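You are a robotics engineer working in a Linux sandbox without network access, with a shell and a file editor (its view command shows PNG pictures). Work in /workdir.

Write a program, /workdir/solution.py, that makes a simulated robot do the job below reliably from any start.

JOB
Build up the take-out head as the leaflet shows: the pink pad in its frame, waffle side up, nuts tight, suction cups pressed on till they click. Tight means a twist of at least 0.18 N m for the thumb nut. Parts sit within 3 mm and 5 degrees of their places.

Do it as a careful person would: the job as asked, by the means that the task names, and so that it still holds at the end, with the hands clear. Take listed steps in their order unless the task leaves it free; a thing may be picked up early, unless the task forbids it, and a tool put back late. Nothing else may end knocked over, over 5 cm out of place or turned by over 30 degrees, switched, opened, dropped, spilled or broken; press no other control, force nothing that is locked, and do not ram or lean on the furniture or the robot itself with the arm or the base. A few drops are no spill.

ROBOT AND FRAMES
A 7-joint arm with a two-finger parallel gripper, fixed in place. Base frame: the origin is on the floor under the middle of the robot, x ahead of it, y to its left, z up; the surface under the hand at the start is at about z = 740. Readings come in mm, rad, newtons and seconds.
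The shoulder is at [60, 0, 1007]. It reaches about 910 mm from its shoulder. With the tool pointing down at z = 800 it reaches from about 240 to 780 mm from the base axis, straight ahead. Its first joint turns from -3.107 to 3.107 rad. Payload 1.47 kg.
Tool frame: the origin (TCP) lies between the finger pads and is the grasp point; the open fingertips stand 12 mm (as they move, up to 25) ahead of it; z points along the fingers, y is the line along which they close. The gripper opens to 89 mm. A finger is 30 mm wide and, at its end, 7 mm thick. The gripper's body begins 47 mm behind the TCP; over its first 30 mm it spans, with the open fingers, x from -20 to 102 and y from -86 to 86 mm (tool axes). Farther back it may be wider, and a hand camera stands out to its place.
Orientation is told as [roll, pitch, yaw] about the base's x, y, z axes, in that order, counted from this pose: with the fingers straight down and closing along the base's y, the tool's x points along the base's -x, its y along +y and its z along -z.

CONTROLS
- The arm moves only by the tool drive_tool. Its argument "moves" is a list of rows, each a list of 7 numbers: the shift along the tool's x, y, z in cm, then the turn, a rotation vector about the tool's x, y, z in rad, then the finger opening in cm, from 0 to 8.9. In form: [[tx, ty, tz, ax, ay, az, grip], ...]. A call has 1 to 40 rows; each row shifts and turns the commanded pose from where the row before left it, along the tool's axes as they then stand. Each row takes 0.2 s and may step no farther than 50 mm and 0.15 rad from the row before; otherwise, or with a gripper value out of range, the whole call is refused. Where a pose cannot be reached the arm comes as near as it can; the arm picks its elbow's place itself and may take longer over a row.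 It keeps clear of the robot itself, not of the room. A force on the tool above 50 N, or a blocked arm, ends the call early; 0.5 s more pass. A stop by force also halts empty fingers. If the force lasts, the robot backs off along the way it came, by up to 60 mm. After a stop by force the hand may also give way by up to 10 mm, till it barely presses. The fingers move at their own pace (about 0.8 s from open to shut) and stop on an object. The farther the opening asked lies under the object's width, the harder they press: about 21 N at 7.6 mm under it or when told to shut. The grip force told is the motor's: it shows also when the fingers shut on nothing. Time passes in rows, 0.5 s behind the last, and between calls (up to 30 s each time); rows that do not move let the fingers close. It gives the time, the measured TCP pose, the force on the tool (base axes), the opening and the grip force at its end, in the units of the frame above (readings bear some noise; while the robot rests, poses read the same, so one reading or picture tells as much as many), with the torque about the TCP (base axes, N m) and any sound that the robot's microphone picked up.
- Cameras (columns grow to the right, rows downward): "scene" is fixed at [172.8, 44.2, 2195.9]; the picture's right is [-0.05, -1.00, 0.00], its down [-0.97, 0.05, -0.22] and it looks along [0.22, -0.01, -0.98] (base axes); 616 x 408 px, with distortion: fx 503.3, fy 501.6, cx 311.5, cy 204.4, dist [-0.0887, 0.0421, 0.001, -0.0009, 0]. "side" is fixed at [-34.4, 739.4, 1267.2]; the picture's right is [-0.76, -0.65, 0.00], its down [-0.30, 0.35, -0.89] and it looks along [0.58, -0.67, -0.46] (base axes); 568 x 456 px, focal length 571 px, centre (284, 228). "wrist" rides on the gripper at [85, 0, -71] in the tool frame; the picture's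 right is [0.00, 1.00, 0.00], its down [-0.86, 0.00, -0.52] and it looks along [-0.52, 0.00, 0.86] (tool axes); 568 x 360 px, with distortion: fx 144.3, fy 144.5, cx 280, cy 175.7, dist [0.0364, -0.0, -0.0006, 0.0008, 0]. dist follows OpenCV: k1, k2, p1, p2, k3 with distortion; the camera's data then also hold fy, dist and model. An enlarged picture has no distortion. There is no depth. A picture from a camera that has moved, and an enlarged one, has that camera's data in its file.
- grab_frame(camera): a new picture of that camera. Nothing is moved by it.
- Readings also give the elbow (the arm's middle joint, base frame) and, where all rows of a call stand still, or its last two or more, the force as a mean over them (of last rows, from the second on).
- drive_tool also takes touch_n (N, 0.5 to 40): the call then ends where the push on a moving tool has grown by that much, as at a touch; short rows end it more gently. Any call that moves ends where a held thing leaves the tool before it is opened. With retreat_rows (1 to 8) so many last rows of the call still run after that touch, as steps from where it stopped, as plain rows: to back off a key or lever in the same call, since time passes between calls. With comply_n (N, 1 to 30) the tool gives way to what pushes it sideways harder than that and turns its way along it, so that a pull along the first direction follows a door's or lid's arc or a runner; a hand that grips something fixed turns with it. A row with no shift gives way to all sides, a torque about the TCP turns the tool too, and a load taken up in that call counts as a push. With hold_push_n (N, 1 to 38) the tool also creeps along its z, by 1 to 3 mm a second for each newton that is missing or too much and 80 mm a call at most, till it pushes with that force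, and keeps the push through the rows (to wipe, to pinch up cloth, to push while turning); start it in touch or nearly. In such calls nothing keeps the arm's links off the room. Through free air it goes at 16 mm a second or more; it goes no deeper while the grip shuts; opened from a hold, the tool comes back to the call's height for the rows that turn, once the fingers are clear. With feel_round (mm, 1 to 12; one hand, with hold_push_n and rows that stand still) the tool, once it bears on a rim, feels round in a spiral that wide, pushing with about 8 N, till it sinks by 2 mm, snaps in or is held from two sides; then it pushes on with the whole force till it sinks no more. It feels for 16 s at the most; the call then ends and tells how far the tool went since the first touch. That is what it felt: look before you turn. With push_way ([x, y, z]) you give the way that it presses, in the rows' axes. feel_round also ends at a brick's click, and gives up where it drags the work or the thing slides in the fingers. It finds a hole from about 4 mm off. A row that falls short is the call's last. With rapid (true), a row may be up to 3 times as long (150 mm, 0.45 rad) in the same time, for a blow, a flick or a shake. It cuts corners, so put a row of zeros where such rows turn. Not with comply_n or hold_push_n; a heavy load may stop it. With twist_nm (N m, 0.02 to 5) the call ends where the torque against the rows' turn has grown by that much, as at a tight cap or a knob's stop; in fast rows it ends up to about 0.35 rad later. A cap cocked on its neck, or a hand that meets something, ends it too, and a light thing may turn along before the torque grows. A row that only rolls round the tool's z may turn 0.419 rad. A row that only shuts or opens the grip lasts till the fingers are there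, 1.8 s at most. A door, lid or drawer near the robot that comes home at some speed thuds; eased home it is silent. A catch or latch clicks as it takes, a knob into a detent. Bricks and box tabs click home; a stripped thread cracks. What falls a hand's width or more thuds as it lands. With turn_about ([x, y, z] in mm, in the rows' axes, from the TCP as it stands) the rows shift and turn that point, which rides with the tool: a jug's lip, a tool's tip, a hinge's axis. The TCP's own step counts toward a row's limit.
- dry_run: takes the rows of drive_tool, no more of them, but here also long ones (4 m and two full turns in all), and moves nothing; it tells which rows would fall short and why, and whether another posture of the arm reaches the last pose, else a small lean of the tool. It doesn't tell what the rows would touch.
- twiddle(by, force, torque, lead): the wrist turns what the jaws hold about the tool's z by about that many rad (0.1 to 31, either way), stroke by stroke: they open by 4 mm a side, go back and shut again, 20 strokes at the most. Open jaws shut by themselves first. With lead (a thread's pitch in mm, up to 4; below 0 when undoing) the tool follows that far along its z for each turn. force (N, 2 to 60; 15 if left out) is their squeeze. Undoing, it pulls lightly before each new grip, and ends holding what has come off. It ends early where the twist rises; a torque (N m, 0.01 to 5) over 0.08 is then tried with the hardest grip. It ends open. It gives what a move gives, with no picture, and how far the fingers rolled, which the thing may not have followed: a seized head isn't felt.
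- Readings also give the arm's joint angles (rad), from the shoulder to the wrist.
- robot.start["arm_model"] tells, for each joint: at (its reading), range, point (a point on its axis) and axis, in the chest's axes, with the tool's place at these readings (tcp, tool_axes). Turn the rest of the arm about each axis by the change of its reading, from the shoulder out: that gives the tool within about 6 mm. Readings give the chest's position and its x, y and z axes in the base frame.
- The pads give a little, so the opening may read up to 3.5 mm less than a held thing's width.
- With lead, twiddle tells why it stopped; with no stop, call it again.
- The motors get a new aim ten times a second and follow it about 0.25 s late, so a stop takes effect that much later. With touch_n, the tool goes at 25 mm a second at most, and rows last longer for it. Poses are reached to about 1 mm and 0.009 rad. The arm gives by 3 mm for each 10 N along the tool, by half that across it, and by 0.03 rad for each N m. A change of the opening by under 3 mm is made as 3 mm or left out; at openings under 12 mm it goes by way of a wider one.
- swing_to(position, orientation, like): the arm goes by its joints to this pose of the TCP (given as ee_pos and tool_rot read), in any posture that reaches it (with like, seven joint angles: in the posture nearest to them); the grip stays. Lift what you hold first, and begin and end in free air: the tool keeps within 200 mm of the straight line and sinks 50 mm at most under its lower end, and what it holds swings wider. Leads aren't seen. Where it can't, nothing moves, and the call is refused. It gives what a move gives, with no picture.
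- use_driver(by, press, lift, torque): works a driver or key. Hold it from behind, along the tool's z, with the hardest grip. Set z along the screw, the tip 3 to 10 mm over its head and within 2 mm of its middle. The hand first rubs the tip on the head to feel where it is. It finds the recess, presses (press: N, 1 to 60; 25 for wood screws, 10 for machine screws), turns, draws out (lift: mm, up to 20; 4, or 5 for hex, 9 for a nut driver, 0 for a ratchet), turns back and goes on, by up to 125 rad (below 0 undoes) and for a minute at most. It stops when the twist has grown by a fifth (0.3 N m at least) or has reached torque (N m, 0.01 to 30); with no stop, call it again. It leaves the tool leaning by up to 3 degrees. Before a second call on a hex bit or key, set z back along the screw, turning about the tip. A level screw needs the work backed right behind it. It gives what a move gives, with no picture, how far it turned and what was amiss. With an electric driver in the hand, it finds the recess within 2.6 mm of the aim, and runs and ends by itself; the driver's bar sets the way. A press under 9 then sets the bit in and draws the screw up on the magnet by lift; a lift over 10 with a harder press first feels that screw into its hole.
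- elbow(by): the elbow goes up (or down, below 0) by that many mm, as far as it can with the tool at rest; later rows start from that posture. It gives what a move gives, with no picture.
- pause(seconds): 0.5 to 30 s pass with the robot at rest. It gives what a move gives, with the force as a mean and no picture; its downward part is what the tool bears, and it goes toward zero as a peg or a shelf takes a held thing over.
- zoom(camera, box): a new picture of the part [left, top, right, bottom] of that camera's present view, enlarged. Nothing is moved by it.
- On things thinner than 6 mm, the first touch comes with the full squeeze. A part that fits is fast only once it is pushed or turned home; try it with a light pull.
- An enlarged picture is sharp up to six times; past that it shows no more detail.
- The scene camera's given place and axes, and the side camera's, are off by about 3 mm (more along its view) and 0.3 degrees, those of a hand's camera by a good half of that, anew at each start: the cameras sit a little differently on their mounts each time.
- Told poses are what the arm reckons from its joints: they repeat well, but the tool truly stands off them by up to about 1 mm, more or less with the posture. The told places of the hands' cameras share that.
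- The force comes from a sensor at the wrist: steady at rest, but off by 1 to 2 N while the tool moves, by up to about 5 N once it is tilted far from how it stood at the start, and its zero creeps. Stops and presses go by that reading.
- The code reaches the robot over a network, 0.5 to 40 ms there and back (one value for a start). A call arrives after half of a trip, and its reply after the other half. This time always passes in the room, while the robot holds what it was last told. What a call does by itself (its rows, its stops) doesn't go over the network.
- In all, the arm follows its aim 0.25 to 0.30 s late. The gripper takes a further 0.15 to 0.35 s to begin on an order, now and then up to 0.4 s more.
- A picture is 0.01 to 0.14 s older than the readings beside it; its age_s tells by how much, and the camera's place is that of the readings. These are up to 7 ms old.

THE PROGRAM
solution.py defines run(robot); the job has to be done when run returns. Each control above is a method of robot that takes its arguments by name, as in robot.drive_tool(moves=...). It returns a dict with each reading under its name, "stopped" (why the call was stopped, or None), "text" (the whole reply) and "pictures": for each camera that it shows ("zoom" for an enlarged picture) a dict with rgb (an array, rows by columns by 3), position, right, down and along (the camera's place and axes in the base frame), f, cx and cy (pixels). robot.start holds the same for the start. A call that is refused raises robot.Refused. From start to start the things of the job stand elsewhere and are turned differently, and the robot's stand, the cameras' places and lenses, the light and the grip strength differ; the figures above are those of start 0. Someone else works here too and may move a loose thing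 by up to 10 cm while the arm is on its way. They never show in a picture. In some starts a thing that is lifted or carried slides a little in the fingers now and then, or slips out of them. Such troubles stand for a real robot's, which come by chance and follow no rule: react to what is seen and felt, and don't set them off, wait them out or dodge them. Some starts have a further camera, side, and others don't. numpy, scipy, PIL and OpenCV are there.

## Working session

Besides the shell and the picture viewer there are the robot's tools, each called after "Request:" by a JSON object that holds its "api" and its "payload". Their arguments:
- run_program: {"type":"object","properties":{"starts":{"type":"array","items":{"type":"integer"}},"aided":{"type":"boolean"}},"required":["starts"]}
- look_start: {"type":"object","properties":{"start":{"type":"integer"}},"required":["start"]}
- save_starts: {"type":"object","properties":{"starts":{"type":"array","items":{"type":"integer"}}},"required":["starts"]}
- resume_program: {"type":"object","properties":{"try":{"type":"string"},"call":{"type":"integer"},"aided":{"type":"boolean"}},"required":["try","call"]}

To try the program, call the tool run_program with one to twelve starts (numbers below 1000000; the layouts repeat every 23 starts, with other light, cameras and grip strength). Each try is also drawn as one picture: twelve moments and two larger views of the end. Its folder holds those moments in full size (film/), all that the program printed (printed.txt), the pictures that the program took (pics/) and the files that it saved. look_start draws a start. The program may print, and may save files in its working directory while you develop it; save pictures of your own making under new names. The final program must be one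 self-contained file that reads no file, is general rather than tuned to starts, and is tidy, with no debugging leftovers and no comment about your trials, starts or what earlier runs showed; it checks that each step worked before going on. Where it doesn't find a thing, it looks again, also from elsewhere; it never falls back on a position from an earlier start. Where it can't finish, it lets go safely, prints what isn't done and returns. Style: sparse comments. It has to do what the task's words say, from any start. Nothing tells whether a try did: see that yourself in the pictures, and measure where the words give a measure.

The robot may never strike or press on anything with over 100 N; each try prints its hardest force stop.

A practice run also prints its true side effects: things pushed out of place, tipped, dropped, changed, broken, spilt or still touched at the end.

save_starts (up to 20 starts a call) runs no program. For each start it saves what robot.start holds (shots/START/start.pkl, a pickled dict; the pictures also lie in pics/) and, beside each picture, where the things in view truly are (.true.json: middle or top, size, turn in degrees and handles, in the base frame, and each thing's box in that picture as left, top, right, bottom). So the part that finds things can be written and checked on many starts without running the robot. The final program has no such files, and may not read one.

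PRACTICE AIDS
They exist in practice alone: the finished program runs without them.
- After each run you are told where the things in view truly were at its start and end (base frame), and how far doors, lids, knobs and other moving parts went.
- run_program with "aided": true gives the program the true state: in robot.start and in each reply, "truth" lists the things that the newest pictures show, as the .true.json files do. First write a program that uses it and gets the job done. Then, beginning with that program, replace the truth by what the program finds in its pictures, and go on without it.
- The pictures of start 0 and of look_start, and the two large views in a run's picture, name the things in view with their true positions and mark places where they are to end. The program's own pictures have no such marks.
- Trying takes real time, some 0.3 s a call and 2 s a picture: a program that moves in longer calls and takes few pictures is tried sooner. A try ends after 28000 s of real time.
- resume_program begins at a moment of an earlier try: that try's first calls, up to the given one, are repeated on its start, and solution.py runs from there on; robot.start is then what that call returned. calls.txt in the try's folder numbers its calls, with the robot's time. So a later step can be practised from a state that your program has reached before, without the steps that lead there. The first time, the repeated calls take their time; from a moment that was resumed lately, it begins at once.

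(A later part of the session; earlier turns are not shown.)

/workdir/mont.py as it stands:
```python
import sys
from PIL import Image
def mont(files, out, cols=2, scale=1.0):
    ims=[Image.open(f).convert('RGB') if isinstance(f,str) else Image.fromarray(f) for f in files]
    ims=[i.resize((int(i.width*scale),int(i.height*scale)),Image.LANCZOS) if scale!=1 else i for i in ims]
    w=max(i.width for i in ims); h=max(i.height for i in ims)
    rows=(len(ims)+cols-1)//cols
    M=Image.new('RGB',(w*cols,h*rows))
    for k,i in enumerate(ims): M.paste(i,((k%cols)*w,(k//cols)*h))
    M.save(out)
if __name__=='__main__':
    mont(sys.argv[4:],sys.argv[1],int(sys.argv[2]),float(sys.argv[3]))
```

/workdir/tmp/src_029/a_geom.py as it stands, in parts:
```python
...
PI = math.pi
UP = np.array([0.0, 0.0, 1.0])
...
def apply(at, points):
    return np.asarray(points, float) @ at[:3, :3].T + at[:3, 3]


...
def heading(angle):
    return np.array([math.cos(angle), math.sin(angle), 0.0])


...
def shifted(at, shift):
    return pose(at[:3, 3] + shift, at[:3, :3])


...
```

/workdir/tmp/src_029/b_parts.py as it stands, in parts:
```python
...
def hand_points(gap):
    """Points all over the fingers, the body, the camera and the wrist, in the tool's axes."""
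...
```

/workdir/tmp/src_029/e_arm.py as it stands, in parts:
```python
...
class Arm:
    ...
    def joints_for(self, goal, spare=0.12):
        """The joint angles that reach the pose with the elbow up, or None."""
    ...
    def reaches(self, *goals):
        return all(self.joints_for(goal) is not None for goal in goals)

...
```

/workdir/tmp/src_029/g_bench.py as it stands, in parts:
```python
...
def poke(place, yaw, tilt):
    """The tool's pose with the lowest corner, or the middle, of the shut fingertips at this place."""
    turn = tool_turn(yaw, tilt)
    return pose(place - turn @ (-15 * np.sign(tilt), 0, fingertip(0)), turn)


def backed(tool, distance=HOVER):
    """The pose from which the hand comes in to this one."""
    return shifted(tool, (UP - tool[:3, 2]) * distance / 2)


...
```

```bash
cd /workdir && cat src/h_hand.py
```

```text
# ---------------------------------------------------------------- looking for, taking and putting things

TRAVEL = 885.0     # the height at which the TCP moves about
EMPTY = 7.0        # fingers that shut this far hold nothing
WHOLE_TABLE = (216, -600), (1000, 760)


class Hand:
    def __init__(self, robot):
        self.arm = Arm(robot)
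        self.eyes, self.bench = Eyes(robot, self.arm), Bench(self.arm)
        self.thing = self.way = None                    # what is held, and how
        self.planned = self.held = self.seen = None     # its pose in the tool's axes
        self.lost, self.zero = None, np.zeros(3)

    def go(self, *goals, **options):
        self.expect(self.arm.move(*goals, **options))

    def expect(self, stop=None):
        """Raises Trouble if the held thing is gone or the arm was stopped."""
        if self.thing and stop:
            self.arm.drive([], still=5)
        if self.thing and self.arm.gap < EMPTY:
            thing, self.thing = self.thing, None
            thing.at = flat(*self.arm.at[:2, 3], TABLE)
            self.lose(thing, "slipped out of the fingers")
        if stop:
            raise Trouble(f"the arm was stopped ({stop.split(';')[0]})")

    def lose(self, thing, how):
        self.lost = thing
        raise Trouble(f"the {thing.kind.name} {how}")

    def drawn_in(self, tool, radius):
        place = tool[:3, 3]
        return shifted(tool, -heading(self.arm.bearing(place)) * max(0, self.arm.distance(place) - radius))

    def over(self, tool):
        """The pose at travel height over this one, drawn in as far as the reach asks."""
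        tops = [apply(thing.at, thing.kind.corners)[:, 2].max() + 55 for thing in self.bench.loose]
        height = max([TRAVEL] + tops) + (self.thing.kind.radius if self.thing and self.thing.fallen() else 0)
        high = shifted(tool, UP * max(0, height - tool[2, 3]))
        options = (self.drawn_in(high, self.arm.distance(high[:3, 3]) - inward) for inward in range(0, 80, 5))
        return next((option for option in options if self.arm.reaches(option)), high)

    def travel(self, goal):
        arm, ends = self.arm, [self.over(self.arm.aim), self.over(goal)]
        leaflet = [] if self.bench.leaflet is None else LEAFLET.placed(self.bench.leaflet)
        points = hand_points(round(max(arm.gap, arm.opening)))
        straighten = max(norm(arm.split(end)[0]) for end in ends) > 0.75
        for radius, upright in ((1e4, straighten), (600, straighten), (600, True), (480, True)):
            middle = [self.drawn_in(end @ pose(turn=rot(-arm.split(end)[0] * upright)), radius) for end in ends]
            goals = [ends[0], *middle, ends[1]]
            goals = [goal for goal, before in zip(goals, [arm.aim] + goals) if not np.allclose(goal, before)]
            if all(arm.reaches(tool) and clearance(apply(tool, points), leaflet) > 12 for tool in arm.route(goals)[1::2]):
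                break
        self.go(*goals, step=32 if self.thing else 45)
        if abs(arm.joints[2]) > 1.8:
            self.expect(arm.unflip())
        arm.raise_elbow()
        self.go(goal, step=25, still=2)
        self.zero = arm.force

    def park(self):
        place = self.arm.shoulder + 330 * heading(-0.95)
        self.travel(pose((*place[:2], 1020), tool_turn(PI - 0.95)))

    # looking

    def scene_views(self):
        self.park()
        return [self.eyes.look([(x + i, y + j, TABLE) for i in (-115, 115) for j in (-210, 210)], 45, "scene")
                for x in (355, 585, 815) for y in (-340, 80, 500)]

    def overlook(self, place, half=130.0, distance=170.0, yaws=np.arange(12) * PI / 6):
        """A view of the hand camera of the table round this place, or None."""
        place = np.array([*place[:2], TABLE])
        for tilt in (0, 0.3, 0.6, 0.85):
            turns = [tool_turn(self.arm.bearing(place) + yaw, tilt) for yaw in yaws]
            tools = [pose(place - turn @ (25, 0, distance + 60 * tilt), turn) for turn in turns]
            tool = self.bench.best(tools, 30, watch=place + np.array([(0, 0, 5)]))
            if tool is not None:
                self.arm.opening = 30
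                self.travel(tool)
                return self.eyes.look([place, place + 60 * UP], half)
        return None

    def sweep(self):
        """Views of the hand camera all over the table."""
        for radius, count, way in ((400, 5, 1), (600, 7, -1), (780, 7, 1)):
            for bearing in np.linspace(-0.85, 0.95, count)[::way]:
                place = self.arm.shoulder + radius * heading(bearing)
                view = self.overlook(place, 150, 210)
                if view:
                    yield place, view

    def identify(self, kind, place):
        """Looks from three sides for a thing that lies any way up near this place; tells whether it found one."""
        sides = [PI + side + np.linspace(-0.6, 0.6, 5) for side in (-1.8, 0, 1.8)]
        views = list(filter(None, (self.overlook(place, 2.1 * kind.radius, 140 + kind.radius, yaws) for yaws in sides)))
        found = locate(views, kind, place, self.bench.solids()) if views else []
        thing, worth = next(((thing, worth) for thing, worth in found if not self.bench.knows(thing)), (None, 0))
        if worth < (0.4 if kind.hues else 0.6 if len(views) > 1 else 0.85) or not looks_like(views, thing):
            return False
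        thing.least_match, propped = 0.45, clearance(apply(thing.at, kind.shape.points), self.bench.solids()) < 4
        self.bench.loose.append(thing.settle(5, propped))
        return True

    def looks(self, near):
        """Ever wider looks at the table, each as views and the two corners of what they cover."""
        def around(place, half):
            return np.maximum(place[:2] - half, (WHOLE_TABLE[0][0], -1e4)), place[:2] + half

        view = None if near is None else self.overlook(near)
        if view:
            yield [view], *around(near, 170)
        yield self.scene_views(), *WHOLE_TABLE
        for place, view in self.sweep():
            yield [view], *around(place, 190)

    def suspects(self, kind, near, plan, views, corners):
        """Places where a fallen thing of this kind may lie."""
        bench = self.bench
        if not kind.hues:
            bars = [at[:3, 3] for at in plan.outlines(EDGEWISE, 14, 6, True)
                    if plan.has_colour(ARM, at, 0.75) and clearance(apply(at, [5 * UP]), bench.solids()) > 3]
            middles = [apply(bench.head, (x, 0, 0)) for x in (-70, 70)]
            return bars[:1] if len(views) == 1 else bars[:2] + ([] if near is None else [near]) + middles
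        on_head = [at for at in Plan(views, *corners, 55).blobs(kind) if (np.abs((inverse(bench.head) @ at)[:2, 3]) < (150, 80)).all()]
        known = [thing.middle()[:2] for thing in bench.loose + bench.built if thing.kind is kind]
        return [at[:3, 3] for at in plan.blobs(kind) + on_head if all(norm(at[:2, 3] - place) > 14 for place in known)]

    def search(self, kind, near=None):
        """Looks for what is missing of this kind, first near the place where it was last."""
        bench, in_vain = self.bench, []

        def check(kind, place):
            if bench.missing(kind) and all(other is not kind or norm(place[:2] - spot) > kind.radius / 2 for other, spot in in_vain):
                if not self.identify(kind, place):
                    in_vain.append((kind, place[:2]))

        for count, (views, *corners) in enumerate(self.looks(near)):
            plan = Plan(views, *corners, 14, bench.standing())
            for thing in bench.update(plan):
                bench.loose.remove(thing)
                check(thing.kind, thing.middle())
            for place in self.suspects(kind, near, plan, views, corners):
                check(kind, place)
            if not any(map(bench.missing, KINDS if count == 0 and len(views) == 1 else [kind])):
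                return

    def examine(self, thing, at, spans, sigmas, margin=12.0):
        """The thing's pose near this one, as the hand camera sees it now, and how well it matches.

        Spans and sigmas count away from the camera, across its view and upward.
        """
        view = self.eyes.look(apply(at, thing.kind.corners), margin)
        scale, axes = np.r_[np.ones(5), not thing.kind.round or abs(at[2, 2]) < 0.99], rot(UP * (yaw_of(view.at) - PI / 2))
        at, match, share = fit(view, thing.kind.shape, at, spans * scale, sigmas * scale, self.bench.solids(thing), axes)
        return at, match * min(1, 3 * share)

    def sight(self, thing, way):
        """Goes to look at a loose thing; tells whether it stands where it was thought to."""
        self.arm.opening = way.opening
        self.travel(backed(way.tools[0]))
        at, match = self.examine(thing, thing.at, (9, 9, 0, 0, 0, 0.1), (8, 8, 0.3, 0, 0, 0.1), 18)
        shift = moved(thing, at)
        if match < (thing.least_match if shift < 4 else 0.7):
            self.lose(thing, "wasn't where it had been")
        thing.at = at
        return shift < 6

    def in_hand(self, guess, spans, sigmas):
        """Where the held thing seems to be in the tool's axes, and how well it matches there."""
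        kind, at = self.thing.kind, self.arm.at @ guess
        view, shape = self.eyes.look(apply(at, kind.corners)), SQUASHED_CUP if kind is CUP else kind.shape
        at, match, _ = fit(view, shape, at, spans, sigmas, axes=at[:3, :3])
        return inverse(self.arm.at) @ at, match

    def follow_slide(self):
        """Takes note of how far the held thing has slid down in the fingers."""
        before, first_match = self.seen
        now, match = self.in_hand(before @ flat(z=-7), (0, 0.6, 8, 0, 0, 0), (0.15, 0.6, 12, 0, 0.004, 0))
        slide = (inverse(before) @ now)[2, 3]
        if match > 0.7 * first_match and slide < -1:
            self.held, self.seen = self.held @ flat(z=slide), (now, first_match)

    # taking

    def approach(self, thing, ways, goal=None):
        """Looks at the thing and goes down toward it in the first of the ways that will do; gives that way, or None."""
        way = self.bench.choose(thing, ways, goal)
        for _ in range(4):
            if way is None:
                return None
            stayed = self.sight(thing, way)
            first, way = way, self.bench.choose(thing, ways, goal)
            if way and stayed and way.opening == first.opening and alike(first.tools[0], way.tools[0], 12, 0.3):
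                self.bench.shunned.append(way.tools[0])
                self.go(backed(way.tools[0], 32), step=20)
                return way
        raise Trouble(f"the {thing.kind.name} doesn't stay put")

    def pick(self, thing, goal=None):
        """Takes and lifts the thing, in a hold that also suits its goal; tells whether there was one."""
        arm, bench, fallen = self.arm, self.bench, thing.fallen()
        way = self.approach(thing, any_ways if goal is None else plain_ways, goal)
        if way is None:
            return False
        tool, width, way_out = way.tools[0], way.opening - SPARE, np.zeros(3)
        if thing.foot() < 5 and bench.headroom(thing) < 2:
            slides = bench.slides(thing, tool, width, (12, 24, 42))
            way_out = min(slides, key=lambda slide: norm(slide[0]) - 8 * min(slide[1], 6), default=[way_out])[0]
        if arm.move(tool, step=5, touch_n=5):
            self.lose(thing, "couldn't be reached without touching something")
        arm.grip(0)
        if not (EMPTY if fallen else width - 8) < arm.gap < width + 4:
            self.lose(thing, "wasn't caught by the fingers")
        bench.shunned.pop()
        # the fingers square the part and bring it to their middle
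        error = inverse(arm.at) @ tool
        self.planned = inverse(tool) @ thing.at
        self.held = pose(error[:3, 3] * (1, 0, 1), rot(rotvec(error[:3, :3]) * (0, 1, 0))) @ self.planned
        bench.loose.remove(thing)
        self.thing, self.way = thing, way
        if goal is not None:
            self.seen = self.in_hand(self.held, (3, 0.8, 0, 0, 0, 0), (3, 0.6, 0, 0, 0, 0))
        if way_out.any():
            self.go(shifted(tool, 0.5 * UP), shifted(tool, way_out + 0.5 * UP), step=6)
        self.go(shifted(tool, way_out + 40 * UP), step=15)
        return True

    def drag(self, thing):
        """Draws a part along the table to where it can be taken."""
        arm, bench = self.arm, self.bench

        def cost(slide):
            shift, room = slide
            return max(0, arm.distance(thing.middle() + shift) - 660) + 3 * max(0, 35 - room) + 0.15 * norm(shift)

        way = self.approach(thing, bench.handles)
        if way is None:
            self.lose(thing, "lies where the hand can't get at it")
        tool, slides = way.tools[0], list(bench.slides(thing, way.tools[0], way.opening, range(30, 241, 30)))
        if not slides:
            raise Trouble(f"the {thing.kind.name} is hemmed in")
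        shift = min(slides, key=cost)[0]
        if thing.kind in (FRAME, ARM) and not thing.fallen():
            self.go(tool, step=5, touch_n=5)
            arm.grip(0)
        else:
            self.go(backed(tool, 8), step=5, touch_n=5)
            self.lower(tool[2, 3] - 1, 2.0 if thing.kind is PLATE else 5.0, -6)
        slack = shift / norm(shift) * (not way.opening)
        stop = arm.shift(shift + 12 * slack, step=5, touch_n=14)
        thing.at = shifted(thing.at, shift * ((arm.at - tool)[:3, 3] @ shift / (shift @ shift) if stop else 1))
        arm.move(shifted(arm.at, -2 * slack))
        arm.grip(way.opening)
        self.go(backed(arm.aim), step=15)
        bench.loose.remove(thing)
        self.search(thing.kind, thing.middle())

    def fetch(self, thing):
        """Brings a thing out into the open and nearer to upright, or else moves away what crowds it."""
        points = apply(thing.at, thing.kind.shape.points)
        crowd = [other for other in self.bench.loose if other is not thing and clearance(points, other.solids()) < 35]
        if any(map(self.pick, [thing] + crowd)):
            self.set_down()
        else:
            self.drag(thing)

    # putting

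    def lower(self, height, force, least=-2.5):
        """Sinks toward this height of the TCP, giving way sideways, till the hand bears that force or something clicks.

        Gives how far over the height it stays.
        """
        arm, clicks, touched = self.arm, self.arm.clicks, np.inf
        for _ in range(30):
            load, left = arm.force - self.zero, arm.at[2, 3] - height
            if load[2] > force or left < least + 0.7 or arm.clicks > clicks:
                break
            if load[2] < 1.2 and 2 < left < touched - 1.5:
                arm.shift(UP * (height + least - arm.aim[2, 3]), step=3, touch_n=3.5)
                self.expect(arm.drive([], still=2))
                touched = arm.at[2, 3] - height
            else:
                self.expect(arm.shift(np.r_[0.25 * load[:2], -1.5], still=2))
        return arm.at[2, 3] - height

    def let_go(self, slack=0.0):
        """Eases off, opens the fingers and stands back; gives the thing."""
        thing, arm = self.thing, self.arm
        arm.move(arm.at)
        self.thing, thing.at, thing.least_match = None, arm.at @ self.held, 0.75
        self.bench.loose.append(thing.settle(slack))
        arm.grip(self.way.opening)
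        self.go(backed(arm.aim), step=15, still=2)
        return thing

    def set_down(self):
        """Puts the held thing on a free part of the table."""
        tool = self.bench.parking(self.thing, self.way, self.arm.at[:3, 3])
        if tool is None:
            raise Trouble(f"there is no room to put the {self.thing.kind.name} down")
        self.travel(shifted(tool, 30 * UP))
        self.lower(tool[2, 3], 2.5)
        self.let_go(30)
        self.go(self.over(self.arm.aim), step=25)

    def insert(self, goal, entry, depth, force):
        """Brings the held thing to its goal, which it enters from entry mm over it, till at most depth are left."""
        arm, kind, planned = self.arm, self.thing.kind, self.bench.placing(self.thing, goal, self.way)
        if planned is None:
            raise Trouble(f"the hand can't get at the place of the {kind.name}")
        above, clicks = shifted(planned, UP * max(entry + 20, 40)), arm.clicks
        self.travel(above)
        for radius, count in ((0, 1), (0, 1), (1.3, 4), (2.6, 6)):
            self.follow_slide()
            tool = planned @ self.planned @ inverse(self.held)
            arm.move(shifted(tool, UP * (entry + 4)), step=8, touch_n=5)
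            for angle in np.arange(count) * 2 * PI / count:
                self.go(shifted(tool, radius * heading(angle) + UP * (arm.at - tool)[2, 3]), still=2)
                left = self.lower(tool[2, 3], force)
                while left > depth and arm.clicks == clicks and self.rub(tool):
                    left = self.lower(tool[2, 3], force)
                if left <= depth or arm.clicks > clicks:
                    return
                self.go(shifted(arm.at, 4 * UP))
            self.go(shifted(arm.aim, UP * (above - arm.aim)[2, 3]), step=6, still=2)
        raise Trouble(f"the {kind.name} doesn't go into its place")

    def rub(self, tool):
        """Circles with a light push where the held thing has caught; tells whether it sank."""
        caught = self.arm.at[2, 3]
        middle = shifted(tool, UP * (caught - tool[2, 3] - 2))
        for radius in (1.6, 2.8):
            circle = [shifted(middle, radius * heading(k * PI / 4)) for k in range(9)]
            self.expect(self.arm.drive(circle + [middle], still=1))
            if self.arm.at[2, 3] < caught - 0.9:
                return True
        return False
```

```bash
cd /workdir && cat src/b_parts.py; ls src
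```

```text
# ---------------------------------------------------------------- the things

TABLE = 740.0
DECK, GROOVE = 32.2, 28.3            # heights of the head's plate and of its grooves over the table
INNER, OUTER, FITTING = 53.0, 108.0, 48.2   # the studs and an arm's fittings, from the middle
INNER_TIP, OUTER_TIP = 73.0, 56.8
POCKET = 8.4                         # height of the pocket's floor in the backing plate
SHOULDER, NIPPLE = 30.0, 38.0        # where a cup sits on an arm's fitting, and the fitting's tip
PITCH = 1.0
TIGHT = 0.19                         # N m


def head_shape():
    shape = Shape(3.0).outline(194.2, 55.8, DECK).outline(256, 55.8, 21.4).outline(129.5, 109.5, 7.7)
    shape.block(256, 55.8, 21.4, GROOVE).block(194.2, 55.8, 21.4, DECK).block(129.5, 109.5, 0, 7.7).drum(20, 0, 22)
    for side in (-1, 1):
        shape.outline(9.3, 55.8, DECK, side * 123.3).block(9.3, 55.8, 21.4, DECK, side * 123.3)
        shape.outline(21.5, 55.8, GROOVE, side * OUTER)
    shape.step = 1.6
    for side, (x, foot, tip) in itertools.product((-1, 1), ((INNER, DECK, INNER_TIP), (OUTER, GROOVE, OUTER_TIP))):
        shape.post(2.9, foot, tip - 1, side * x).circle(1.9, tip, side * x)
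    return shape


def slab_shape(height, length, width, through):
    shape = Shape().box(127.9, 55.3, 0, height).outline(length, width, height)
    for x, z in itertools.product((-INNER, INNER), (0, height)):
        shape.circle(3.6, z, x)
    return shape.outline(length, width, 0) if through else shape


def pad_shape():
    shape = Shape().box(65.8, 44.1, 1.7, 22.4).outline(63.5, 41.5, 26).block(63.5, 41.5, 0, 26)
    shape.step = 4.0
    for i, j in itertools.product(range(8), range(5)):
        shape.outline(5.3, 5.5, 26, (i - 3.5) * 7.65, (j - 2) * 7.85)
    return shape


def arm_shape():
    shape = Shape().box(119.5, 19.4, 0, 14).circle(3.6, 14).circle(3.6, 0)
    for x in (-FITTING, FITTING):
        corners = [(x + 7.2 * math.cos(k * PI / 3), 7.2 * math.sin(k * PI / 3), 29.8) for k in range(6)]
        for k in range(6):
            shape.line(corners[k - 1], corners[k]).line((*corners[k][:2], 16), corners[k])
        shape.drum(6.2, 14, 29.8, x).post(3.4, 29.8, 36.5, x).circle(2.0, 37.8, x)
    return shape


def nut_shape():
    shape = Shape(1.1).post(12.9, 8.8, 18).post(8, 0, 8.2).drum(12, 8.2, 19)
    return shape.circle(12.9, 18.2).circle(12.9, 8.8).circle(3.27, 19).circle(8, 8.1).circle(8, 0).circle(4, 0)


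def cup_shape():
    shape = Shape(1.1).circle(13.5, 21.3).drum(13.5, 20.7, 21.3).circle(12.5, 12.3).drum(12.5, 11.3, 12.3)
    return shape.post(7.85, 0, 8).drum(8, 8, 21).circle(7.85, 0).circle(3.5, 0)


def leaflet_shape():
    sheet = Shape(7.0).outline(420, 301, 0, 0, 154).outline(403, 262, 0, 0, 142).outline(403, 87.5, 0, 0, 142)
    sheet.outline(201.5, 175, 0, 0, 185.5).line((0, 11, 0), (0, 273, 0)).outline(72.5, 61, 0, 101, 49)
    lean = rot((PI / 3, 0, 0))
    shape = Shape().add(sheet.points @ lean.T, sheet.tangents @ lean.T).block(420, 170, -10, 265, 0, 80)
    sides, limits = shape.solids.pop()
    shape.solids.append((np.vstack([sides, lean[:, 2]]), np.r_[limits, 0]))
    return shape


class Kind:
    """A kind of loose part.

    grip: the height at which the fingers touch it, and how far their tips reach past that.
    pinches: where else they can hold it, each as a point, the axis that they close along and the width there.
    quarters: the quarter turns that it needs when it stands on an end, on a side and upside down.
    hues: the range of its colour, in degrees.
    """

    def __init__(self, name, count, shape, size, grip, pinches, quarters, hues=None):
        self.name, self.count, self.shape, self.grip, self.pinches, self.hues = name, count, shape, grip, pinches, hues
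        self.length, self.width, self.height = self.size = size
        self.round, self.middle, self.radius = self.length == self.width, UP * self.height / 2, norm(size) / 2
        self.turns = np.arange(24) * PI / 12 if self.round else (0, PI)
        self.corners = np.array(list(itertools.product((-0.5, 0.5), (-0.5, 0.5), (0, 1)))) * size
        self.faces = list(zip([*np.eye(3), *-np.eye(3)], (*quarters[:2], 0, *quarters)))

    def resting(self, up):
        """The part's pose when it rests on the origin with this one of its axes pointing up."""
        turn = turn_between(up, UP)
        return pose(UP * (np.abs(up) @ self.size) / 2 - turn @ self.middle, turn)


def slab_pinches(height):
    return [((x, 0, height / 2), 1, 56) for x in (0, -30, 30)] + [((x, 0, height / 2), 2, height) for x in (-45, 45)]


HEAD, LEAFLET = head_shape(), leaflet_shape()
PLATE = Kind("backing plate", 1, slab_shape(12, 67.2, 45.1, False), (128, 55.6, 12), (7.5, 5),
             slab_pinches(12), (1, 2, 2), (205, 265))
PAD = Kind("pad", 1, pad_shape(), (66, 44, 26), (15, 8),
           [((0, 0, 13), 0, 66), ((0, 0, 13), 1, 44), ((0, 0, 13), 2, 26)], (1, 1, 2), (310, 368))
FRAME = Kind("pad frame", 1, slab_shape(14, 67.4, 45.8, True), (128, 55.6, 14), (8.5, 6), slab_pinches(14), (1, 2, 0))
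ARM = Kind("cup arm", 2, arm_shape(), (120, 20, 38), (10, 4),
           [((x, 0, 7), 1, 20) for x in (0, -25, 25, -46, 46)] + [((x, 0, 27), 0, 14) for x in (-FITTING, FITTING)], (3, 1, 2))
NUT = Kind("thumb nut", 4, nut_shape(), (26, 26, 19), (15, 3.5), [((0, 0, z), 1, 26) for z in (12, 15)], (1, 1, 2), (20, 70))
CUP = Kind("suction cup", 4, cup_shape(), (27, 27, 21.5), (16, 12), [((0, 0, 12), 1, 27)], (1, 1, 2), (115, 180))
KINDS = (PLATE, PAD, CUP, NUT, FRAME, ARM)
EDGEWISE = Shape().outline(122, 14, 14)      # an arm or the frame on its side, seen from above
SQUASHED_CUP = CUP.shape.scaled(np.array([1.02, 0.89, 1]))


class Thing:
    def __init__(self, kind, at):
        self.kind, self.at, self.failures, self.least_match = kind, at, 0, 0.75

    def middle(self):
        return apply(self.at, self.kind.middle)

    def solids(self):
        return self.kind.shape.placed(self.at)

    def foot(self):
        """How far over the table its lowest point is."""
        return min(self.at[2, 3], apply(self.at, self.kind.shape.points)[:, 2].min()) - TABLE

    def face(self):
        """Its axis that points most nearly up, and the quarter turns that it needs from there."""
        return max(self.kind.faces, key=lambda face: face[0] @ self.at[2, :3])

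    def fallen(self):
        return lean_of(self.at) * self.kind.radius > 2.5

    def settle(self, slack, propped=True):
        """Squares up a pose that is nearly square, and puts it on the table if it is within slack of it."""
        kind, turn = self.kind, self.at[:3, :3]
        if kind.round:
            turn = rot(UP * math.atan2(turn[1, 2], turn[0, 2])) @ rot((0, lean_of(self.at), 0))
        elif kind is FRAME and turn[2, 2] < 0:
            turn = turn * (1, -1, -1)
        up = max((turn @ up for up, _ in kind.faces), key=lambda up: up[2])
        if norm(up - UP) * kind.radius < (3.5 if propped or abs(turn[2, 2]) < 0.9 else 8):
            turn = turn_between(up, UP) @ turn
        self.at = pose(self.middle() - turn @ kind.middle, turn)
        if self.foot() < slack:
            self.at = shifted(self.at, -UP * self.foot())
        return self


def fingertip(gap):
    """How far the fingertips stand ahead of the TCP at this opening."""
    return math.sqrt(57 ** 2 - (gap - 17) ** 2 / 4) - 32


def hand_shape(gap):
    """What the hand hides from its own camera, in the tool's axes."""
    shape, tip = Shape().block(76, 110, -200, -80), fingertip(gap)
    for side, (low, high, thick) in itertools.product((-1, 1), ((0, 20, 10), (20, 40, 15), (40, 110, 42))):
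        shape.block(33, thick, tip - high, tip - low + 1, 0, side * (gap + thick - 2) / 2)
    return shape


@functools.lru_cache(64)
def hand_points(gap):
    """Points all over the fingers, the body, the camera and the wrist, in the tool's axes."""
    points = []
    for height in range(0, 97, 8):
        thick = np.interp(height, (0, 24, 32, 42, 66), (7, 11, 13, 20, 54 - gap / 7))
        outline = [(x, out) for x in np.linspace(-15.5, 15.5, 5) for out in (0, thick)]
        outline += itertools.product((-15.5, 15.5), np.arange(8, thick - 3, 8))
        points += [(x, side * (gap / 2 + out), fingertip(gap) - height) for x, out in outline for side in (-1, 1)]
    points += itertools.product(np.linspace(-20, 102, 9), np.linspace(-26, 26, 5), (-47, -77))
    points += itertools.product((60, 112), (-26, 26), (-105,))
    points += [(55 * math.cos(a), 60 * math.sin(a), -z) for a in np.arange(12) * PI / 6 for z in range(90, 340, 40)]
    return np.array(points)
a_geom.py
b_parts.py
c_fit.py
d_find.py
e_arm.py
f_eyes.py
g_bench.py
h_hand.py
i_job.py
```

```bash
cd /workdir && cat src/i_job.py; cat dev.py | head -60; sed -n 1,60p t31.py
```

```text
# ---------------------------------------------------------------- the job

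class Job(Hand):
    def __init__(self, robot):
        super().__init__(robot)
        self.troubles, self.troubled = (Trouble, robot.Refused), False
        self.clicks = 0     # how many clicks had been heard before the present cup

    def find_head(self, views):
        """Finds the leaflet and the head in these views; tells whether the head was there."""
        bench, low, high = self.bench, (300, -450), (900, 650)
        plan = Plan(views, low, high, DECK, bench.standing())
        fits = [fit(plan.view_of(at[:3, 3]), HEAD, at, (8, 8, 0, 0, 0, 0.05), (8, 8, 0.3, 0, 0, 0.05))
                for at in plan.outlines(HEAD, DECK, 5, True)]
        fits = [(match, at) for at, match, share in fits if match > 0.58 and share > 0.5]
        bench.head = max(fits, key=lambda pair: pair[0])[1] if fits else None
        return bool(fits)

    def find_leaflet(self, view):
        guesses = [flat(840, 150, TABLE, turn - PI / 2) for turn in (-0.25, 0, 0.25)]
        fits = [fit(view, LEAFLET, at, (130, 420, 0, 0, 0, 0.15), (100, 100, 0.5, 0, 0, 0.2)) for at in guesses]
        at, match, share = max(fits, key=lambda result: result[1])
        self.bench.leaflet = at if match > 0.55 and share > 0.3 else None
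        return self.bench.leaflet is not None

    def survey(self):
        arm, bench, eyes = self.arm, self.bench, self.eyes
        arm.unwind()
        views = self.scene_views()
        if not self.find_leaflet(eyes.look([(x, y, TABLE + z) for x, z in ((650, 0), (1100, 270)) for y in (-400, 700)], 0, "scene")):
            self.travel(pose((480, 150, 1040), tool_turn(PI + 0.3, 0.9)))
            self.find_leaflet(eyes.look([(850, y, TABLE + z) for z in (0, 270) for y in (-400, 700)]))
        if not self.find_head(views) and not any(self.find_head([view]) for _, view in self.sweep()):
            raise Trouble("the head wasn't found")
        rough, shots = bench.head, []
        arm.opening = 60
        corners = apply(rough, [(x, y, z) for x in (-128, 128) for y in (-40, 40) for z in (10, 60)])
        for yaw, height, along in ((0.8, 125, 60), (2.35, 125, -60), (3.9, 125, 60), (5.5, 125, -60), (4.7, 200, 110), (1.6, 200, -110)):
            place = apply(rough, (along, 0, height))
            self.travel(self.over(pose(place, tool_turn(arm.bearing(place) + yaw))))
            shots.append(eyes.look(corners, 8))
        bench.head = eyes.calibrate(shots, rough)
        error = np.r_[(bench.head - rough)[:2, 3], 0]
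        eyes.scene = shifted(eyes.scene, error)
        for view in views:
            view.at = eyes.scene
        if bench.leaflet is not None:
            bench.leaflet = shifted(bench.leaflet, error)
        bench.update(Plan(views, *WHOLE_TABLE, 14, bench.standing()))
        for kind in KINDS:
            if bench.missing(kind):
                self.search(kind)

    def take(self, kind, goal):
        """Takes a thing of this kind in a hold that suits its goal; one that has fallen comes first."""
        def cost(thing):
            return norm(thing.middle() - goal[:3, 3]) + 500 * thing.failures - 1500 * thing.fallen()

        for _ in range(8):
            if not any(thing.kind is kind for thing in self.bench.loose):
                self.search(kind)
            thing = min((thing for thing in self.bench.loose if thing.kind is kind), key=cost, default=None)
            if thing is None:
                raise Trouble(f"no {kind.name} was found")
            thing.failures += 1
            if not thing.fallen() and self.pick(thing, goal):
                thing.failures -= 1
                return
            self.fetch(thing)
        raise Trouble(f"no {kind.name} could be taken")

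    def confirm(self, thing, goal):
        """Checks that the thing sits at its goal."""
        guess = goal @ flat(yaw=PI * round(yaw_of(inverse(goal) @ thing.at) / PI))
        at, match = self.examine(thing, guess, (2, 2, 0, 0, 0, 0.02), (1.5, 1.5, 0.5, 0.02, 0.02, 0.02))
        off = inverse(guess) @ at
        if match < 0.5 or norm(off[:3, 3]) > 2 or norm(rotvec(off[:3, :3])) > 0.04:
            self.lose(thing, "doesn't sit in its place")
        thing.at = levelled(at)
        return thing

    def already_at(self, kind, goal, above):
        """The thing that an earlier attempt left on this goal, at most so far above it; or None."""
        for thing in self.bench.loose:
            height = (thing.at - goal)[2, 3]
            if thing.kind is kind and not thing.fallen() and -3 < height < above and moved(thing, shifted(goal, height * UP)) < 2:
                return thing
        return None

    def clear(self, space=()):
        """Moves loose things off the head and off each other, and away from these solids."""
        for _ in range(8):
            near = [thing for thing in self.bench.loose
                    if thing.foot() > 2 or clearance(apply(thing.at, thing.kind.shape.points), space) < 22]
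            if not near:
                return
            self.fetch(max(near, key=Thing.foot))
        raise Trouble("loose parts are in the way")

    def put(self, kind, goal, entry, depth, force):
        self.clear()
        self.take(kind, goal)
        self.insert(goal, entry, depth, force)
        return self.let_go()

    def lay(self, kind, goal, entry):
        return self.already_at(kind, goal, 2) or self.confirm(self.put(kind, goal, entry, 1.6, 6.0), goal)

    def lay_pad_and_frame(self):
        """Lays both; after any trouble with the frame it first checks that the pad is still in its pocket."""
        bench, top = self.bench, DECK + PLATE.height
        pocket = flat(*bench.built[0].at[:2, 3], bench.head[2, 3] + DECK + POCKET, yaw_of(bench.head))
        seat, pad = bench.head @ flat(z=top), bench.built[-1]
        if pad.kind is PAD and not self.already_at(FRAME, seat, 2):
            self.clear()
            self.overlook(pad.middle(), 50, 130)
            bench.loose.append(bench.built.pop())
            self.confirm(pad, pocket)
        if bench.built[-1].kind is not PAD:
            bench.build(self.lay(PAD, pocket, 5))
        return self.lay(FRAME, seat, INNER_TIP - top)

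    def nut_height(self, nut, seat):
        """How far over its seat the nut stands on the stud."""
        at, match = self.examine(nut, shifted(seat, 7 * UP), (0, 1.5, 9, 0, 0, 0), (0.2, 1, 9, 0, 0, 0))
        if match < 0.5:
            self.lose(nut, "isn't on its stud")
        nut.at = at
        return at[2, 3] - seat[2, 3]

    def arc(self, nut, seat):
        """The poses of the longest clockwise stroke round the seated nut."""
        solids, bearing = self.bench.solids(nut), self.arm.bearing(seat[:3, 3])
        for tilt in (0, 0.17, 0.35, 0.52):
            runs, step = [[]], 0.13 if tilt else 0.4
            for yaw in np.arange(PI + 2.2, PI - 2.21, -step):
                tool = flat(*seat[:3, 3], bearing + yaw) @ hold_of(NUT, tilt)
                if self.arm.reaches(tool, shifted(tool, 15 * UP)) and clearance(apply(tool, hand_points(35)), solids) > 1:
                    runs[-1].append(tool)
                else:
                    runs.append([])
            run = max(runs, key=len)
            if len(run) * step > 1.1:
                return run, step
        raise Trouble("the hand can't turn the nut")

    def screw(self, seat, entry):
        arm, nut = self.arm, self.already_at(NUT, seat, entry - 1) or self.put(NUT, seat, entry, entry - 2.5, 3.0)
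        arc, step = self.arc(nut, seat)
        arm.opening = NUT.width + SPARE
        self.travel(shifted(arc[len(arc) // 2], 35 * UP))
        height = self.nut_height(nut, seat)
        self.go(shifted(arc[0], 35 * UP))
        self.go(shifted(arc[0], height * UP), step=5, touch_n=5)
        feed = PITCH * step * (len(arc) - 1) / (2 * PI)
        for stroke in range(math.ceil(2.5 * entry / feed)):
            arm.grip(0)
            push = 3.0 if height > 5 else 0.5
            stop = arm.drive([shifted(tool, (height - push) * UP) for tool in arc], twist_nm=0.13)
            arm.grip(NUT.width + SPARE)
            done = int(np.argmax([np.trace(tool[:3, :3].T @ arm.at[:3, :3]) for tool in arc]))
            back = [shifted(tool, height * UP) for tool in arc[done::-1]]
            self.expect(arm.drive(arm.route(back[:1]) + back[1:], still=1))
            height = self.nut_height(nut, seat) if stop or stroke % 3 == 2 else max(0, height - feed)
            if height < 1.3 and (stop or stroke % 3 == 2 and height < 0.5) and self.tighten(seat, arc[0]):
                self.go(backed(arm.aim), step=15)
                return nut
        raise Trouble("the nut doesn't get tight")

    def tighten(self, seat, tool):
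        """Turns the nut on, the fingers slipping round it, till it has twice borne the twist; False if it still runs.

        The first strokes ask for a margin, which a weak grip may not reach.
        """
        arm, twists = self.arm, []
        for stroke in range(12):
            self.go(tool)
            zero = arm.twist
            arm.grip(0)
            for angle in np.arange(6) * 0.15 + stroke % 3 * 0.04:
                self.expect(arm.drive([seat @ flat(yaw=-angle - 0.05 * k) @ inverse(seat) @ tool for k in (1, 2, 3)]))
                twists.append(arm.twist - zero)
            arm.grip(NUT.width + SPARE)
            seated = max(twists[-6:]) > TIGHT / 2
            if not seated or sorted(twists)[-2] >= TIGHT + max(0, 0.05 - 0.01 * stroke):
                break
        else:
            print(f"The fingers slip round a nut at {max(twists):.2f} N m; it may not be tight.")
        self.go(tool)
        return seated

    def plug(self, seat):
        """Presses a cup onto its fitting: in the fingers, and with the fingertips if it hasn't clicked by then."""
        arm, cup, entry = self.arm, self.already_at(CUP, seat, 5), NIPPLE - SHOULDER
        if cup is None:
            self.clicks = arm.clicks
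            cup = self.confirm(self.put(CUP, seat, entry, 4.0, 14.0), seat)
        for force in (16, 24):
            if arm.clicks > self.clicks:
                return cup
            top = seat[:3, 3] + UP * CUP.height
            tools = (self.bench.best([poke(top, yaw, tilt) for yaw in CUP.turns], 0, cup) for tilt in TILTS)
            tool = next((tool for tool in tools if tool is not None), None)
            if tool is not None:
                arm.opening = 0
                self.travel(shifted(tool, 15 * UP))
                self.lower(tool[2, 3], force, -6)
                self.go(backed(tool), step=15)
        if arm.clicks == self.clicks:
            print("A suction cup is on its fitting, but no click was heard.")
        return cup

    def steps(self):
        bench = self.bench
        yield "find the head", self.survey
        head = bench.head
        yield "backing plate", lambda: self.lay(PLATE, head @ flat(z=DECK), INNER_TIP - DECK)
        yield "pad and frame", self.lay_pad_and_frame
        top = DECK + PLATE.height + FRAME.height
        for side in (-1, 1):
            yield "nut on the frame", lambda: self.screw(head @ flat(side * INNER, 0, top), INNER_TIP - top)
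        space = Shape().block(20, 120, 0, 60, -OUTER).block(20, 120, 0, 60, OUTER).placed(head)
        yield "room for the arms", lambda: self.clear(space)
        for side in (-1, 1):
            yield "cup arm", lambda: self.lay(ARM, head @ flat(side * OUTER, 0, GROOVE, PI / 2), OUTER_TIP - GROOVE)
        for side in (-1, 1):
            yield "nut on an arm", lambda: self.screw(head @ flat(side * OUTER, 0, GROOVE + 14), OUTER_TIP - GROOVE - 14)
        for bar, x in itertools.product([thing for thing in bench.built if thing.kind is ARM], (-FITTING, FITTING)):
            yield "suction cup", lambda: self.plug(flat(*apply(bar.at, (x, 0, 0))[:2], head[2, 3] + GROOVE + SHOULDER))

    def clear_hand(self):
        """Gets the hand empty and clear of everything."""
        arm = self.arm
        if self.thing:
            self.expect(arm.shift(UP * max(0, TRAVEL - 20 - arm.aim[2, 3]), step=8))
            self.set_down()
        else:
            arm.grip(max(arm.opening, arm.gap + 6))
            arm.move(backed(arm.aim, 30), step=8)
            arm.move(self.over(arm.aim), step=25)
            arm.unwind()

    def find_lost(self):
        thing = self.lost
        if thing in self.bench.loose:
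            self.bench.loose.remove(thing)
        self.search(thing.kind, thing.middle())
        self.lost = None

    def attempt(self, step, tries):
        """Does a step, putting things right and starting it over after any trouble; tells whether it worked."""
        for _ in range(tries):
            try:
                if self.troubled:
                    self.clear_hand()
                if self.lost:
                    self.find_lost()
                self.troubled = False
                thing = step()
            except self.troubles as trouble:
                print(f"Trouble: {trouble}.")
                self.troubled = True
            else:
                if thing:
                    self.bench.build(thing)
                return True
        return False


def run(robot):
    job = Job(robot)
    for name, step in job.steps():
        if not job.attempt(step, 15):
            print(f"Not done: {name}, and the steps after it.")
            job.lost = None
            break
    else:
        print("The take-out head is built.")
    job.attempt(job.park, 3)
import pickle, glob
from mont import mont
for f in sorted(glob.glob('/workdir/src/[a-y]_*.py')): exec(open(f).read())
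def overlay(view, items, gamma=.55, scale=2, crop=False):
    img=((view.rgb/255.)**gamma*255).astype(np.uint8); img=cv2.resize(img,None,fx=scale,fy=scale,interpolation=cv2.INTER_CUBIC); allp=[]
    for shape,at,covers in items:
        t=Trace(view,shape,inverse(view.at)@at,covers,3); o,w=t.peaks()
        for p,oo,ww in zip(t.pixels,o,w):
            q=((p+.5)*scale-.5)*8
            cv2.circle(img,(int(q[0]),int(q[1])),8,(0,255,0) if ww>.5 and abs(oo)<1.3 else (255,0,0),-1,cv2.LINE_AA,3); allp.append(q/8)
    if crop and allp:
        a=np.array(allp); lo=np.maximum(a.min(0)-25,0).astype(int); hi=(a.max(0)+25).astype(int); img=img[lo[1]:hi[1],lo[0]:hi[0]]
    return np.ascontiguousarray(img)
import json
from PIL import Image
def pics(run):
    return sorted(glob.glob(f'{run}/pics/*_zoom.png'),key=lambda f:int(f.split('/')[-1].split('_')[0]))
def loadpic(f):
    d=json.load(open(f[:-4]+'.json')); d['rgb']=np.array(Image.open(f).convert('RGB')); return d
def gam(rgb,g=.6): return ((rgb/255.)**g*255).astype(np.uint8)
def loadview(run,n,mount=None):
    d=pickle.load(open(f'{run}/views.pkl','rb'))[n]; p=loadpic(pics(run)[n])
    v=View(p,d['at'] if mount is None else d['arm']@mount,hand_shape(d['gap']).placed(d['arm']) if d['camera']=='wrist' else ()); v.arm=d['arm']; v.gap=d['gap']; return v
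M0=pose((84.22,-1.13,-70.31),Rotation.from_matrix([[.0021,-.8551,-.5184],[1,.0033,-.0014],[.0029,-.5184,.8551]]).as_matrix())
def show(run,ns,cols=3,size=(426,270),out='/workdir/tmp/a.png'):
    ims=[cv2.resize(gam(loadview(run,n).rgb) if not isinstance(n,np.ndarray) else n,size,interpolation=cv2.INTER_AREA) for n in ns]
    for i,n in zip(ims,ns):
        if not isinstance(n,np.ndarray): cv2.putText(i,str(n),(4,16),0,.55,(255,255,0),1,cv2.LINE_AA)
    mont(ims,out,cols)
exec(open('dev.py').read())
run='runs/028_start36'
head=flat(620.5,220.2,740,1.572)
known=[Thing(ARM,flat(693,-34,740,3.02)),Thing(CUP,flat(567,-127,740)),Thing(CUP,flat(750,-103,740)),Thing(CUP,flat(642,-120,740))]
solids=HEAD.placed(head)+[s for t in known for s in t.solids()]
import sys
ns=[int(a) for a in sys.argv[3:]]
views=[loadview(run,n) for n in ns]
for t,w in locate(views,ARM,np.array([float(sys.argv[1]),float(sys.argv[2]),750]),solids)[:6]:
    print(t.middle().round(1), t.at[2,:3].round(2), round(yaw_of(t.at),2), round(w,2), round(norm(t.middle()-known[0].middle())))
```

```bash
cd /workdir && export OMP_NUM_THREADS=1 && ls shots | head -40 | tr '\n' ' ' && cat > t34.py <<'EOT'
exec(open('dev.py').read())
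class R: pass
r=R(); r.start=pickle.load(open('shots/2/start.pkl','rb'))
arm=Arm(r)
print(arm.low.round(2),arm.high.round(2),arm.shoulder)
print(arm.pivots.round(0), arm.zero)
b=0.74
for sign in (1,-1):
  for tilt in (0,.35,.52,.7,.85,1.0,1.1,1.2):
    best=None
    for rad in range(700,1000,3):
        place=np.r_[(arm.shoulder+rad*heading(b))[:2],742]
        tool=poke(place,b+PI*(sign>0),sign*tilt)
        if arm.reaches(tool): j=arm.joints_for(tool); best=rad
        if arm.reaches(tool,backed(tool),shifted(tool,40*UP)): best2=rad
    print(sign,tilt,best,best2,j.round(2),round(apply(tool,hand_points(0))[:,2].min(),1))
EOT
python t34.py
```

```text
0 1 10 11 2 24 25 26 27 28 29 3 30 31 32 33 34 4 46 47 48 49 5 50 51 52 53 54 6 7 8 9 [-3.05 -2.02 -3.05 -0.05 -3.05 -1.66 -3.05] [3.05 2.06 3.05 3.16 3.05 3.11 3.05] [6.0100e+01 2.0000e-01 1.0071e+03]
[[  60.    0. 1007.]
 [  60.    0. 1007.]
 [ -30. -118. 1260.]
 [  -2.  -82. 1286.]
 [ 210.  198. 1266.]
 [ 210.  198. 1266.]
 [ 255.  258. 1169.]] [ 9.21180e-01 -5.30060e-01  1.57000e-03  2.38115e+00  1.40000e-03
  1.29119e+00 -2.21849e+00]
1 0 724 721 [0.74 1.33 0.   0.51 0.   1.31 0.  ] 742.0
1 0.35 796 796 [0.74 1.35 0.   0.57 0.   0.87 0.  ] 741.8
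1 0.52 832 832 [ 0.74  1.41  0.    0.55 -0.    0.67  0.  ] 741.8
1 0.7 862 862 [ 0.74  1.49  0.    0.5  -0.    0.45  0.  ] 741.7
1 0.85 877 862 [ 0.74  1.51  0.    0.57 -0.    0.22  0.  ] 741.6
1 1.0 None 862 [ 0.74  1.51  0.    0.57 -0.    0.22  0.  ] 741.6
1 1.1 None 862 [ 0.74  1.51  0.    0.57 -0.    0.22  0.  ] 741.6
1 1.2 None 862 [ 0.74  1.51  0.    0.57 -0.    0.22  0.  ] 741.5
-1 0 None 862 [ 0.74  1.51  0.    0.57 -0.    0.22  0.  ] 742.0
-1 0.35 None 862 [ 0.74  1.51  0.    0.57 -0.    0.22  0.  ] 741.8
-1 0.52 None 862 [ 0.74  1.51  0.    0.57 -0.    0.22  0.  ] 741.8
-1 0.7 None 862 [ 0.74  1.51  0.    0.57 -0.    0.22  0.  ] 740.5
-1 0.85 None 862 [ 0.74  1.51  0.    0.57 -0.    0.22  0.  ] 723.7
-1 1.0 None 862 [ 0.74  1.51  0.    0.57 -0.    0.22  0.  ] 707.3
-1 1.1 None 862 [ 0.74  1.51  0.    0.57 -0.    0.22  0.  ] 696.8
-1 1.2 None 862 [ 0.74  1.51  0.    0.57 -0.    0.22  0.  ] 686.8
```

```bash
cd /workdir && export OMP_NUM_THREADS=1 && ls runs | grep -c . && ls runs/027_start1014 && cat runs/027_start1014/printed.txt | head; ls shots/2 shots/2/pics; python - <<'EOT'
import json
d=json.load(open('/workdir/shots/2/pics/000_scene.true.json'))
print(json.dumps(d)[:1500])
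EOT
cat exp.py | head -50; cat dbg.py
```

```text
148
calls.txt
film
film.png
pics
printed.txt
solution.py
The take-out head is built.
shots/2:
pics
start.pkl

shots/2/pics:
000_scene.json
000_scene.png
000_scene.true.json
000_side.json
000_side.png
000_side.true.json
000_wrist.json
000_wrist.png
000_wrist.true.json
{"time_s": 0.0, "things": [{"name": "backing plate", "centre": [455.0, 171.0, 746.0], "size": [128.0, 56.0, 12.0], "yaw": -161.0, "tilt": 0, "foot_top_z": [740.0, 752.0], "box": [336, 253, 391, 315]}, {"name": "pink waffle pad", "centre": [495.0, 274.0, 753.0], "size": [66.0, 44.0, 26.0], "yaw": -8.0, "tilt": 0, "foot_top_z": [740.0, 766.0], "box": [302, 261, 325, 294]}, {"name": "pad frame", "centre": [645.0, 595.0, 747.0], "size": [128.0, 56.0, 14.0], "yaw": 75.0, "tilt": 0, "foot_top_z": [740.0, 754.0], "box": [130, 237, 190, 263]}, {"name": "cup arm", "centre": [701.0, 76.0, 759.0], "size": [20.0, 120.0, 38.0], "yaw": -15.0, "tilt": 0, "foot_top_z": [740.0, 778.0], "box": [347, 169, 397, 181]}, {"name": "cup arm", "centre": [513.0, -49.0, 759.0], "size": [20.0, 120.0, 38.0], "yaw": 0.0, "tilt": 0, "foot_top_z": [740.0, 778.0], "box": [422, 224, 474, 246]}, {"name": "thumb nut", "centre": [638.0, -200.0, 749.0], "size": [26.0, 26.0, 19.0], "yaw": 99.0, "tilt": 0, "foot_top_z": [740.0, 759.0], "box": [483, 166, 494, 177]}, {"name": "suction cup", "centre": [778.0, 97.0, 751.0], "size": [27.0, 27.0, 22.0], "yaw": -110.0, "tilt": 0, "foot_top_z": [740.0, 761.0], "box": [349, 142, 360, 154]}, {"name": "thumb nut", "centre": [668.0, -102.0, 749.0], "size": [26.0, 26.0, 19.0], "yaw": -29.0, "tilt": 0, "foot_top_z": [740.0, 759.0], "box": [441, 164, 452, 175]}, {"name": "suction cup", "centre": [751.0, -36.0, 751.0], "size": [27.0, 27.0, 22.0], "yaw": 98.0, "tilt":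 0, "foot_top_z

def run(robot):
    arm = Arm(robot)
    bearing, back = arm.bearing(arm.aim[:3, 3]), arm.aim
    for r,z in ((480,1020),(400,1020)):
        arm.move(pose((*(arm.shoulder + r * heading(bearing))[:2], z), tool_turn(bearing + arm.split(back)[1])))
        joints, angles = arm.joints_for(arm.aim, 0), Rotation.from_matrix(arm.aim[:3, :3] @ DOWN).as_euler("xyz")
        print(arm.joints, joints.round(2))
        try:
            rep = arm.note(robot.swing_to(position=arm.aim[:3, 3].tolist(), orientation=angles.tolist(), like=joints.tolist()))
            print(rep['text'][:300], arm.joints)
        except robot.Refused as e: print('refused', e)


import pickle as _pk, time as _tm
_LOG = open('log.txt', 'w', buffering=1)
_VIEWS = []
def _f(x):
    if isinstance(x, np.ndarray):
        if x.shape == (4, 4): return '[%.1f %.1f %.1f y%.3f l%.3f]' % (*x[:3, 3], yaw_of(x), min(lean_of(x), PI - lean_of(x)))
        return np.round(x, 2).tolist()
    if isinstance(x, (float, np.floating)): return round(float(x), 2)
    if isinstance(x, Thing): return '<%s %s>' % (x.kind.name, _f(x.at))
    if isinstance(x, Kind): return x.name
    if isinstance(x, Way): return 'Way(%s %s %s)' % (_f(x.tools[0]), x.opening, _f(x.parked))
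    if isinstance(x, tuple): return '(' + ' '.join(str(_f(y)) for y in x) + ')'
    if callable(x) or isinstance(x, (list, View, Plan)): return '.'
    return x
def dlog(*a):
    print(*[_f(x) for x in a], file=_LOG)
class Spy:
    def __init__(s, robot):
        s._r = robot; s.start = robot.start; s.Refused = robot.Refused; s.n = 0; s.p = 0
    def __getattr__(s, name):
        f = getattr(s._r, name)
        def call(**k):
            r = f(**k); s.n += 1
            if name in ('zoom', 'grab_frame'):
                dlog('  #%d' % s.n, name, k.get('camera'), 'pic', s.p); s.p += 1
            elif name != 'dry_run':
                opt = ' '.join('%s=%s' % (a, b) for a, b in k.items() if a not in ('moves', 'position', 'orientation', 'like'))
                stop = (r['stopped'] or '')
                stop = 'TOUCH' if "row's line" in stop else 'TWIST' if 'torque grew' in stop else stop[:150]
                dlog('  #%d' % s.n, name[:2], len(k.get('moves', [])), opt, 't%.0f' % r['time'], *r['ee_pos'], '|', *r['tool_rot'], 'F', *r['contact_force'], 'Mz', r['moment'][2], 'g', r['finger_gap'], r['gripper_force'], 'q3', r['joint angles'][2], stop, ('HEARD ' + str(r['heard'])) if 'heard' in r else '')
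            return r
        return call
def _wrap(cls, name, pre=False):
    f = getattr(cls, name)
    def g(self, *a, **k):
        if pre: dlog(name.upper(), *a)
        try: r = f(self, *a, **k)
        except Trouble as e:
            if name in ('lay', 'screw', 'plug', 'survey', 'clear_hand', 'find_lost') or name == 'clear' and a: dlog('TROUBLE in', name, str(e))
            raise
        if not pre: dlog(name.upper(), *[x for x in a[:2] if not isinstance(x, tuple)], '->', r)
        if name == 'calibrate': dlog('MOUNT', self.mount[:3, 3], rotvec(self.mount[:3, :3]) * 100)
        if name == 'update': dlog('LOOSE', *['%s%s(%.0f,%.0f,%.0f)' % ('*' * (t in r), t.kind.name.split()[-1], *t.at[:3, 3]) for t in self.loose])
        return r
    setattr(cls, name, g)
for _n in ('examine', 'in_hand', 'rub', 'tighten', 'lower', 'nut_height', 'find_head', 'find_leaflet', 'approach'):
    _wrap(Job, _n)
for _n in ('lay', 'screw', 'plug', 'survey', 'clear_hand', 'find_lost', 'pick', 'drag', 'fetch', 'set_down', 'insert', 'search', 'identify', 'clear', 'confirm'):
    _wrap(Job, _n, True)
_wrap(Eyes, 'calibrate'); _wrap(Bench, 'update')
_locate = locate
def locate(views, kind, place, solids):
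    t = _tm.time(); r = _locate(views, kind, place, solids); dlog('LOCATE', len(views), r[0][0], 'up', r[0][0].at[2, :3], 'worth', r[0][1], 'next', r[1], r[2], 'cpu', _tm.time() - t); return r
_zoom = Eyes.zoom
def _z(self, camera, low, high):
    v = _zoom(self, camera, low, high)
    _VIEWS.append(dict(at=v.at, arm=self.arm.at, gap=self.arm.gap, camera=camera)); _pk.dump(_VIEWS, open('views.pkl', 'wb'))
    return v
Eyes.zoom = _z
_run = run
def run(robot):
    _run(Spy(robot))
```

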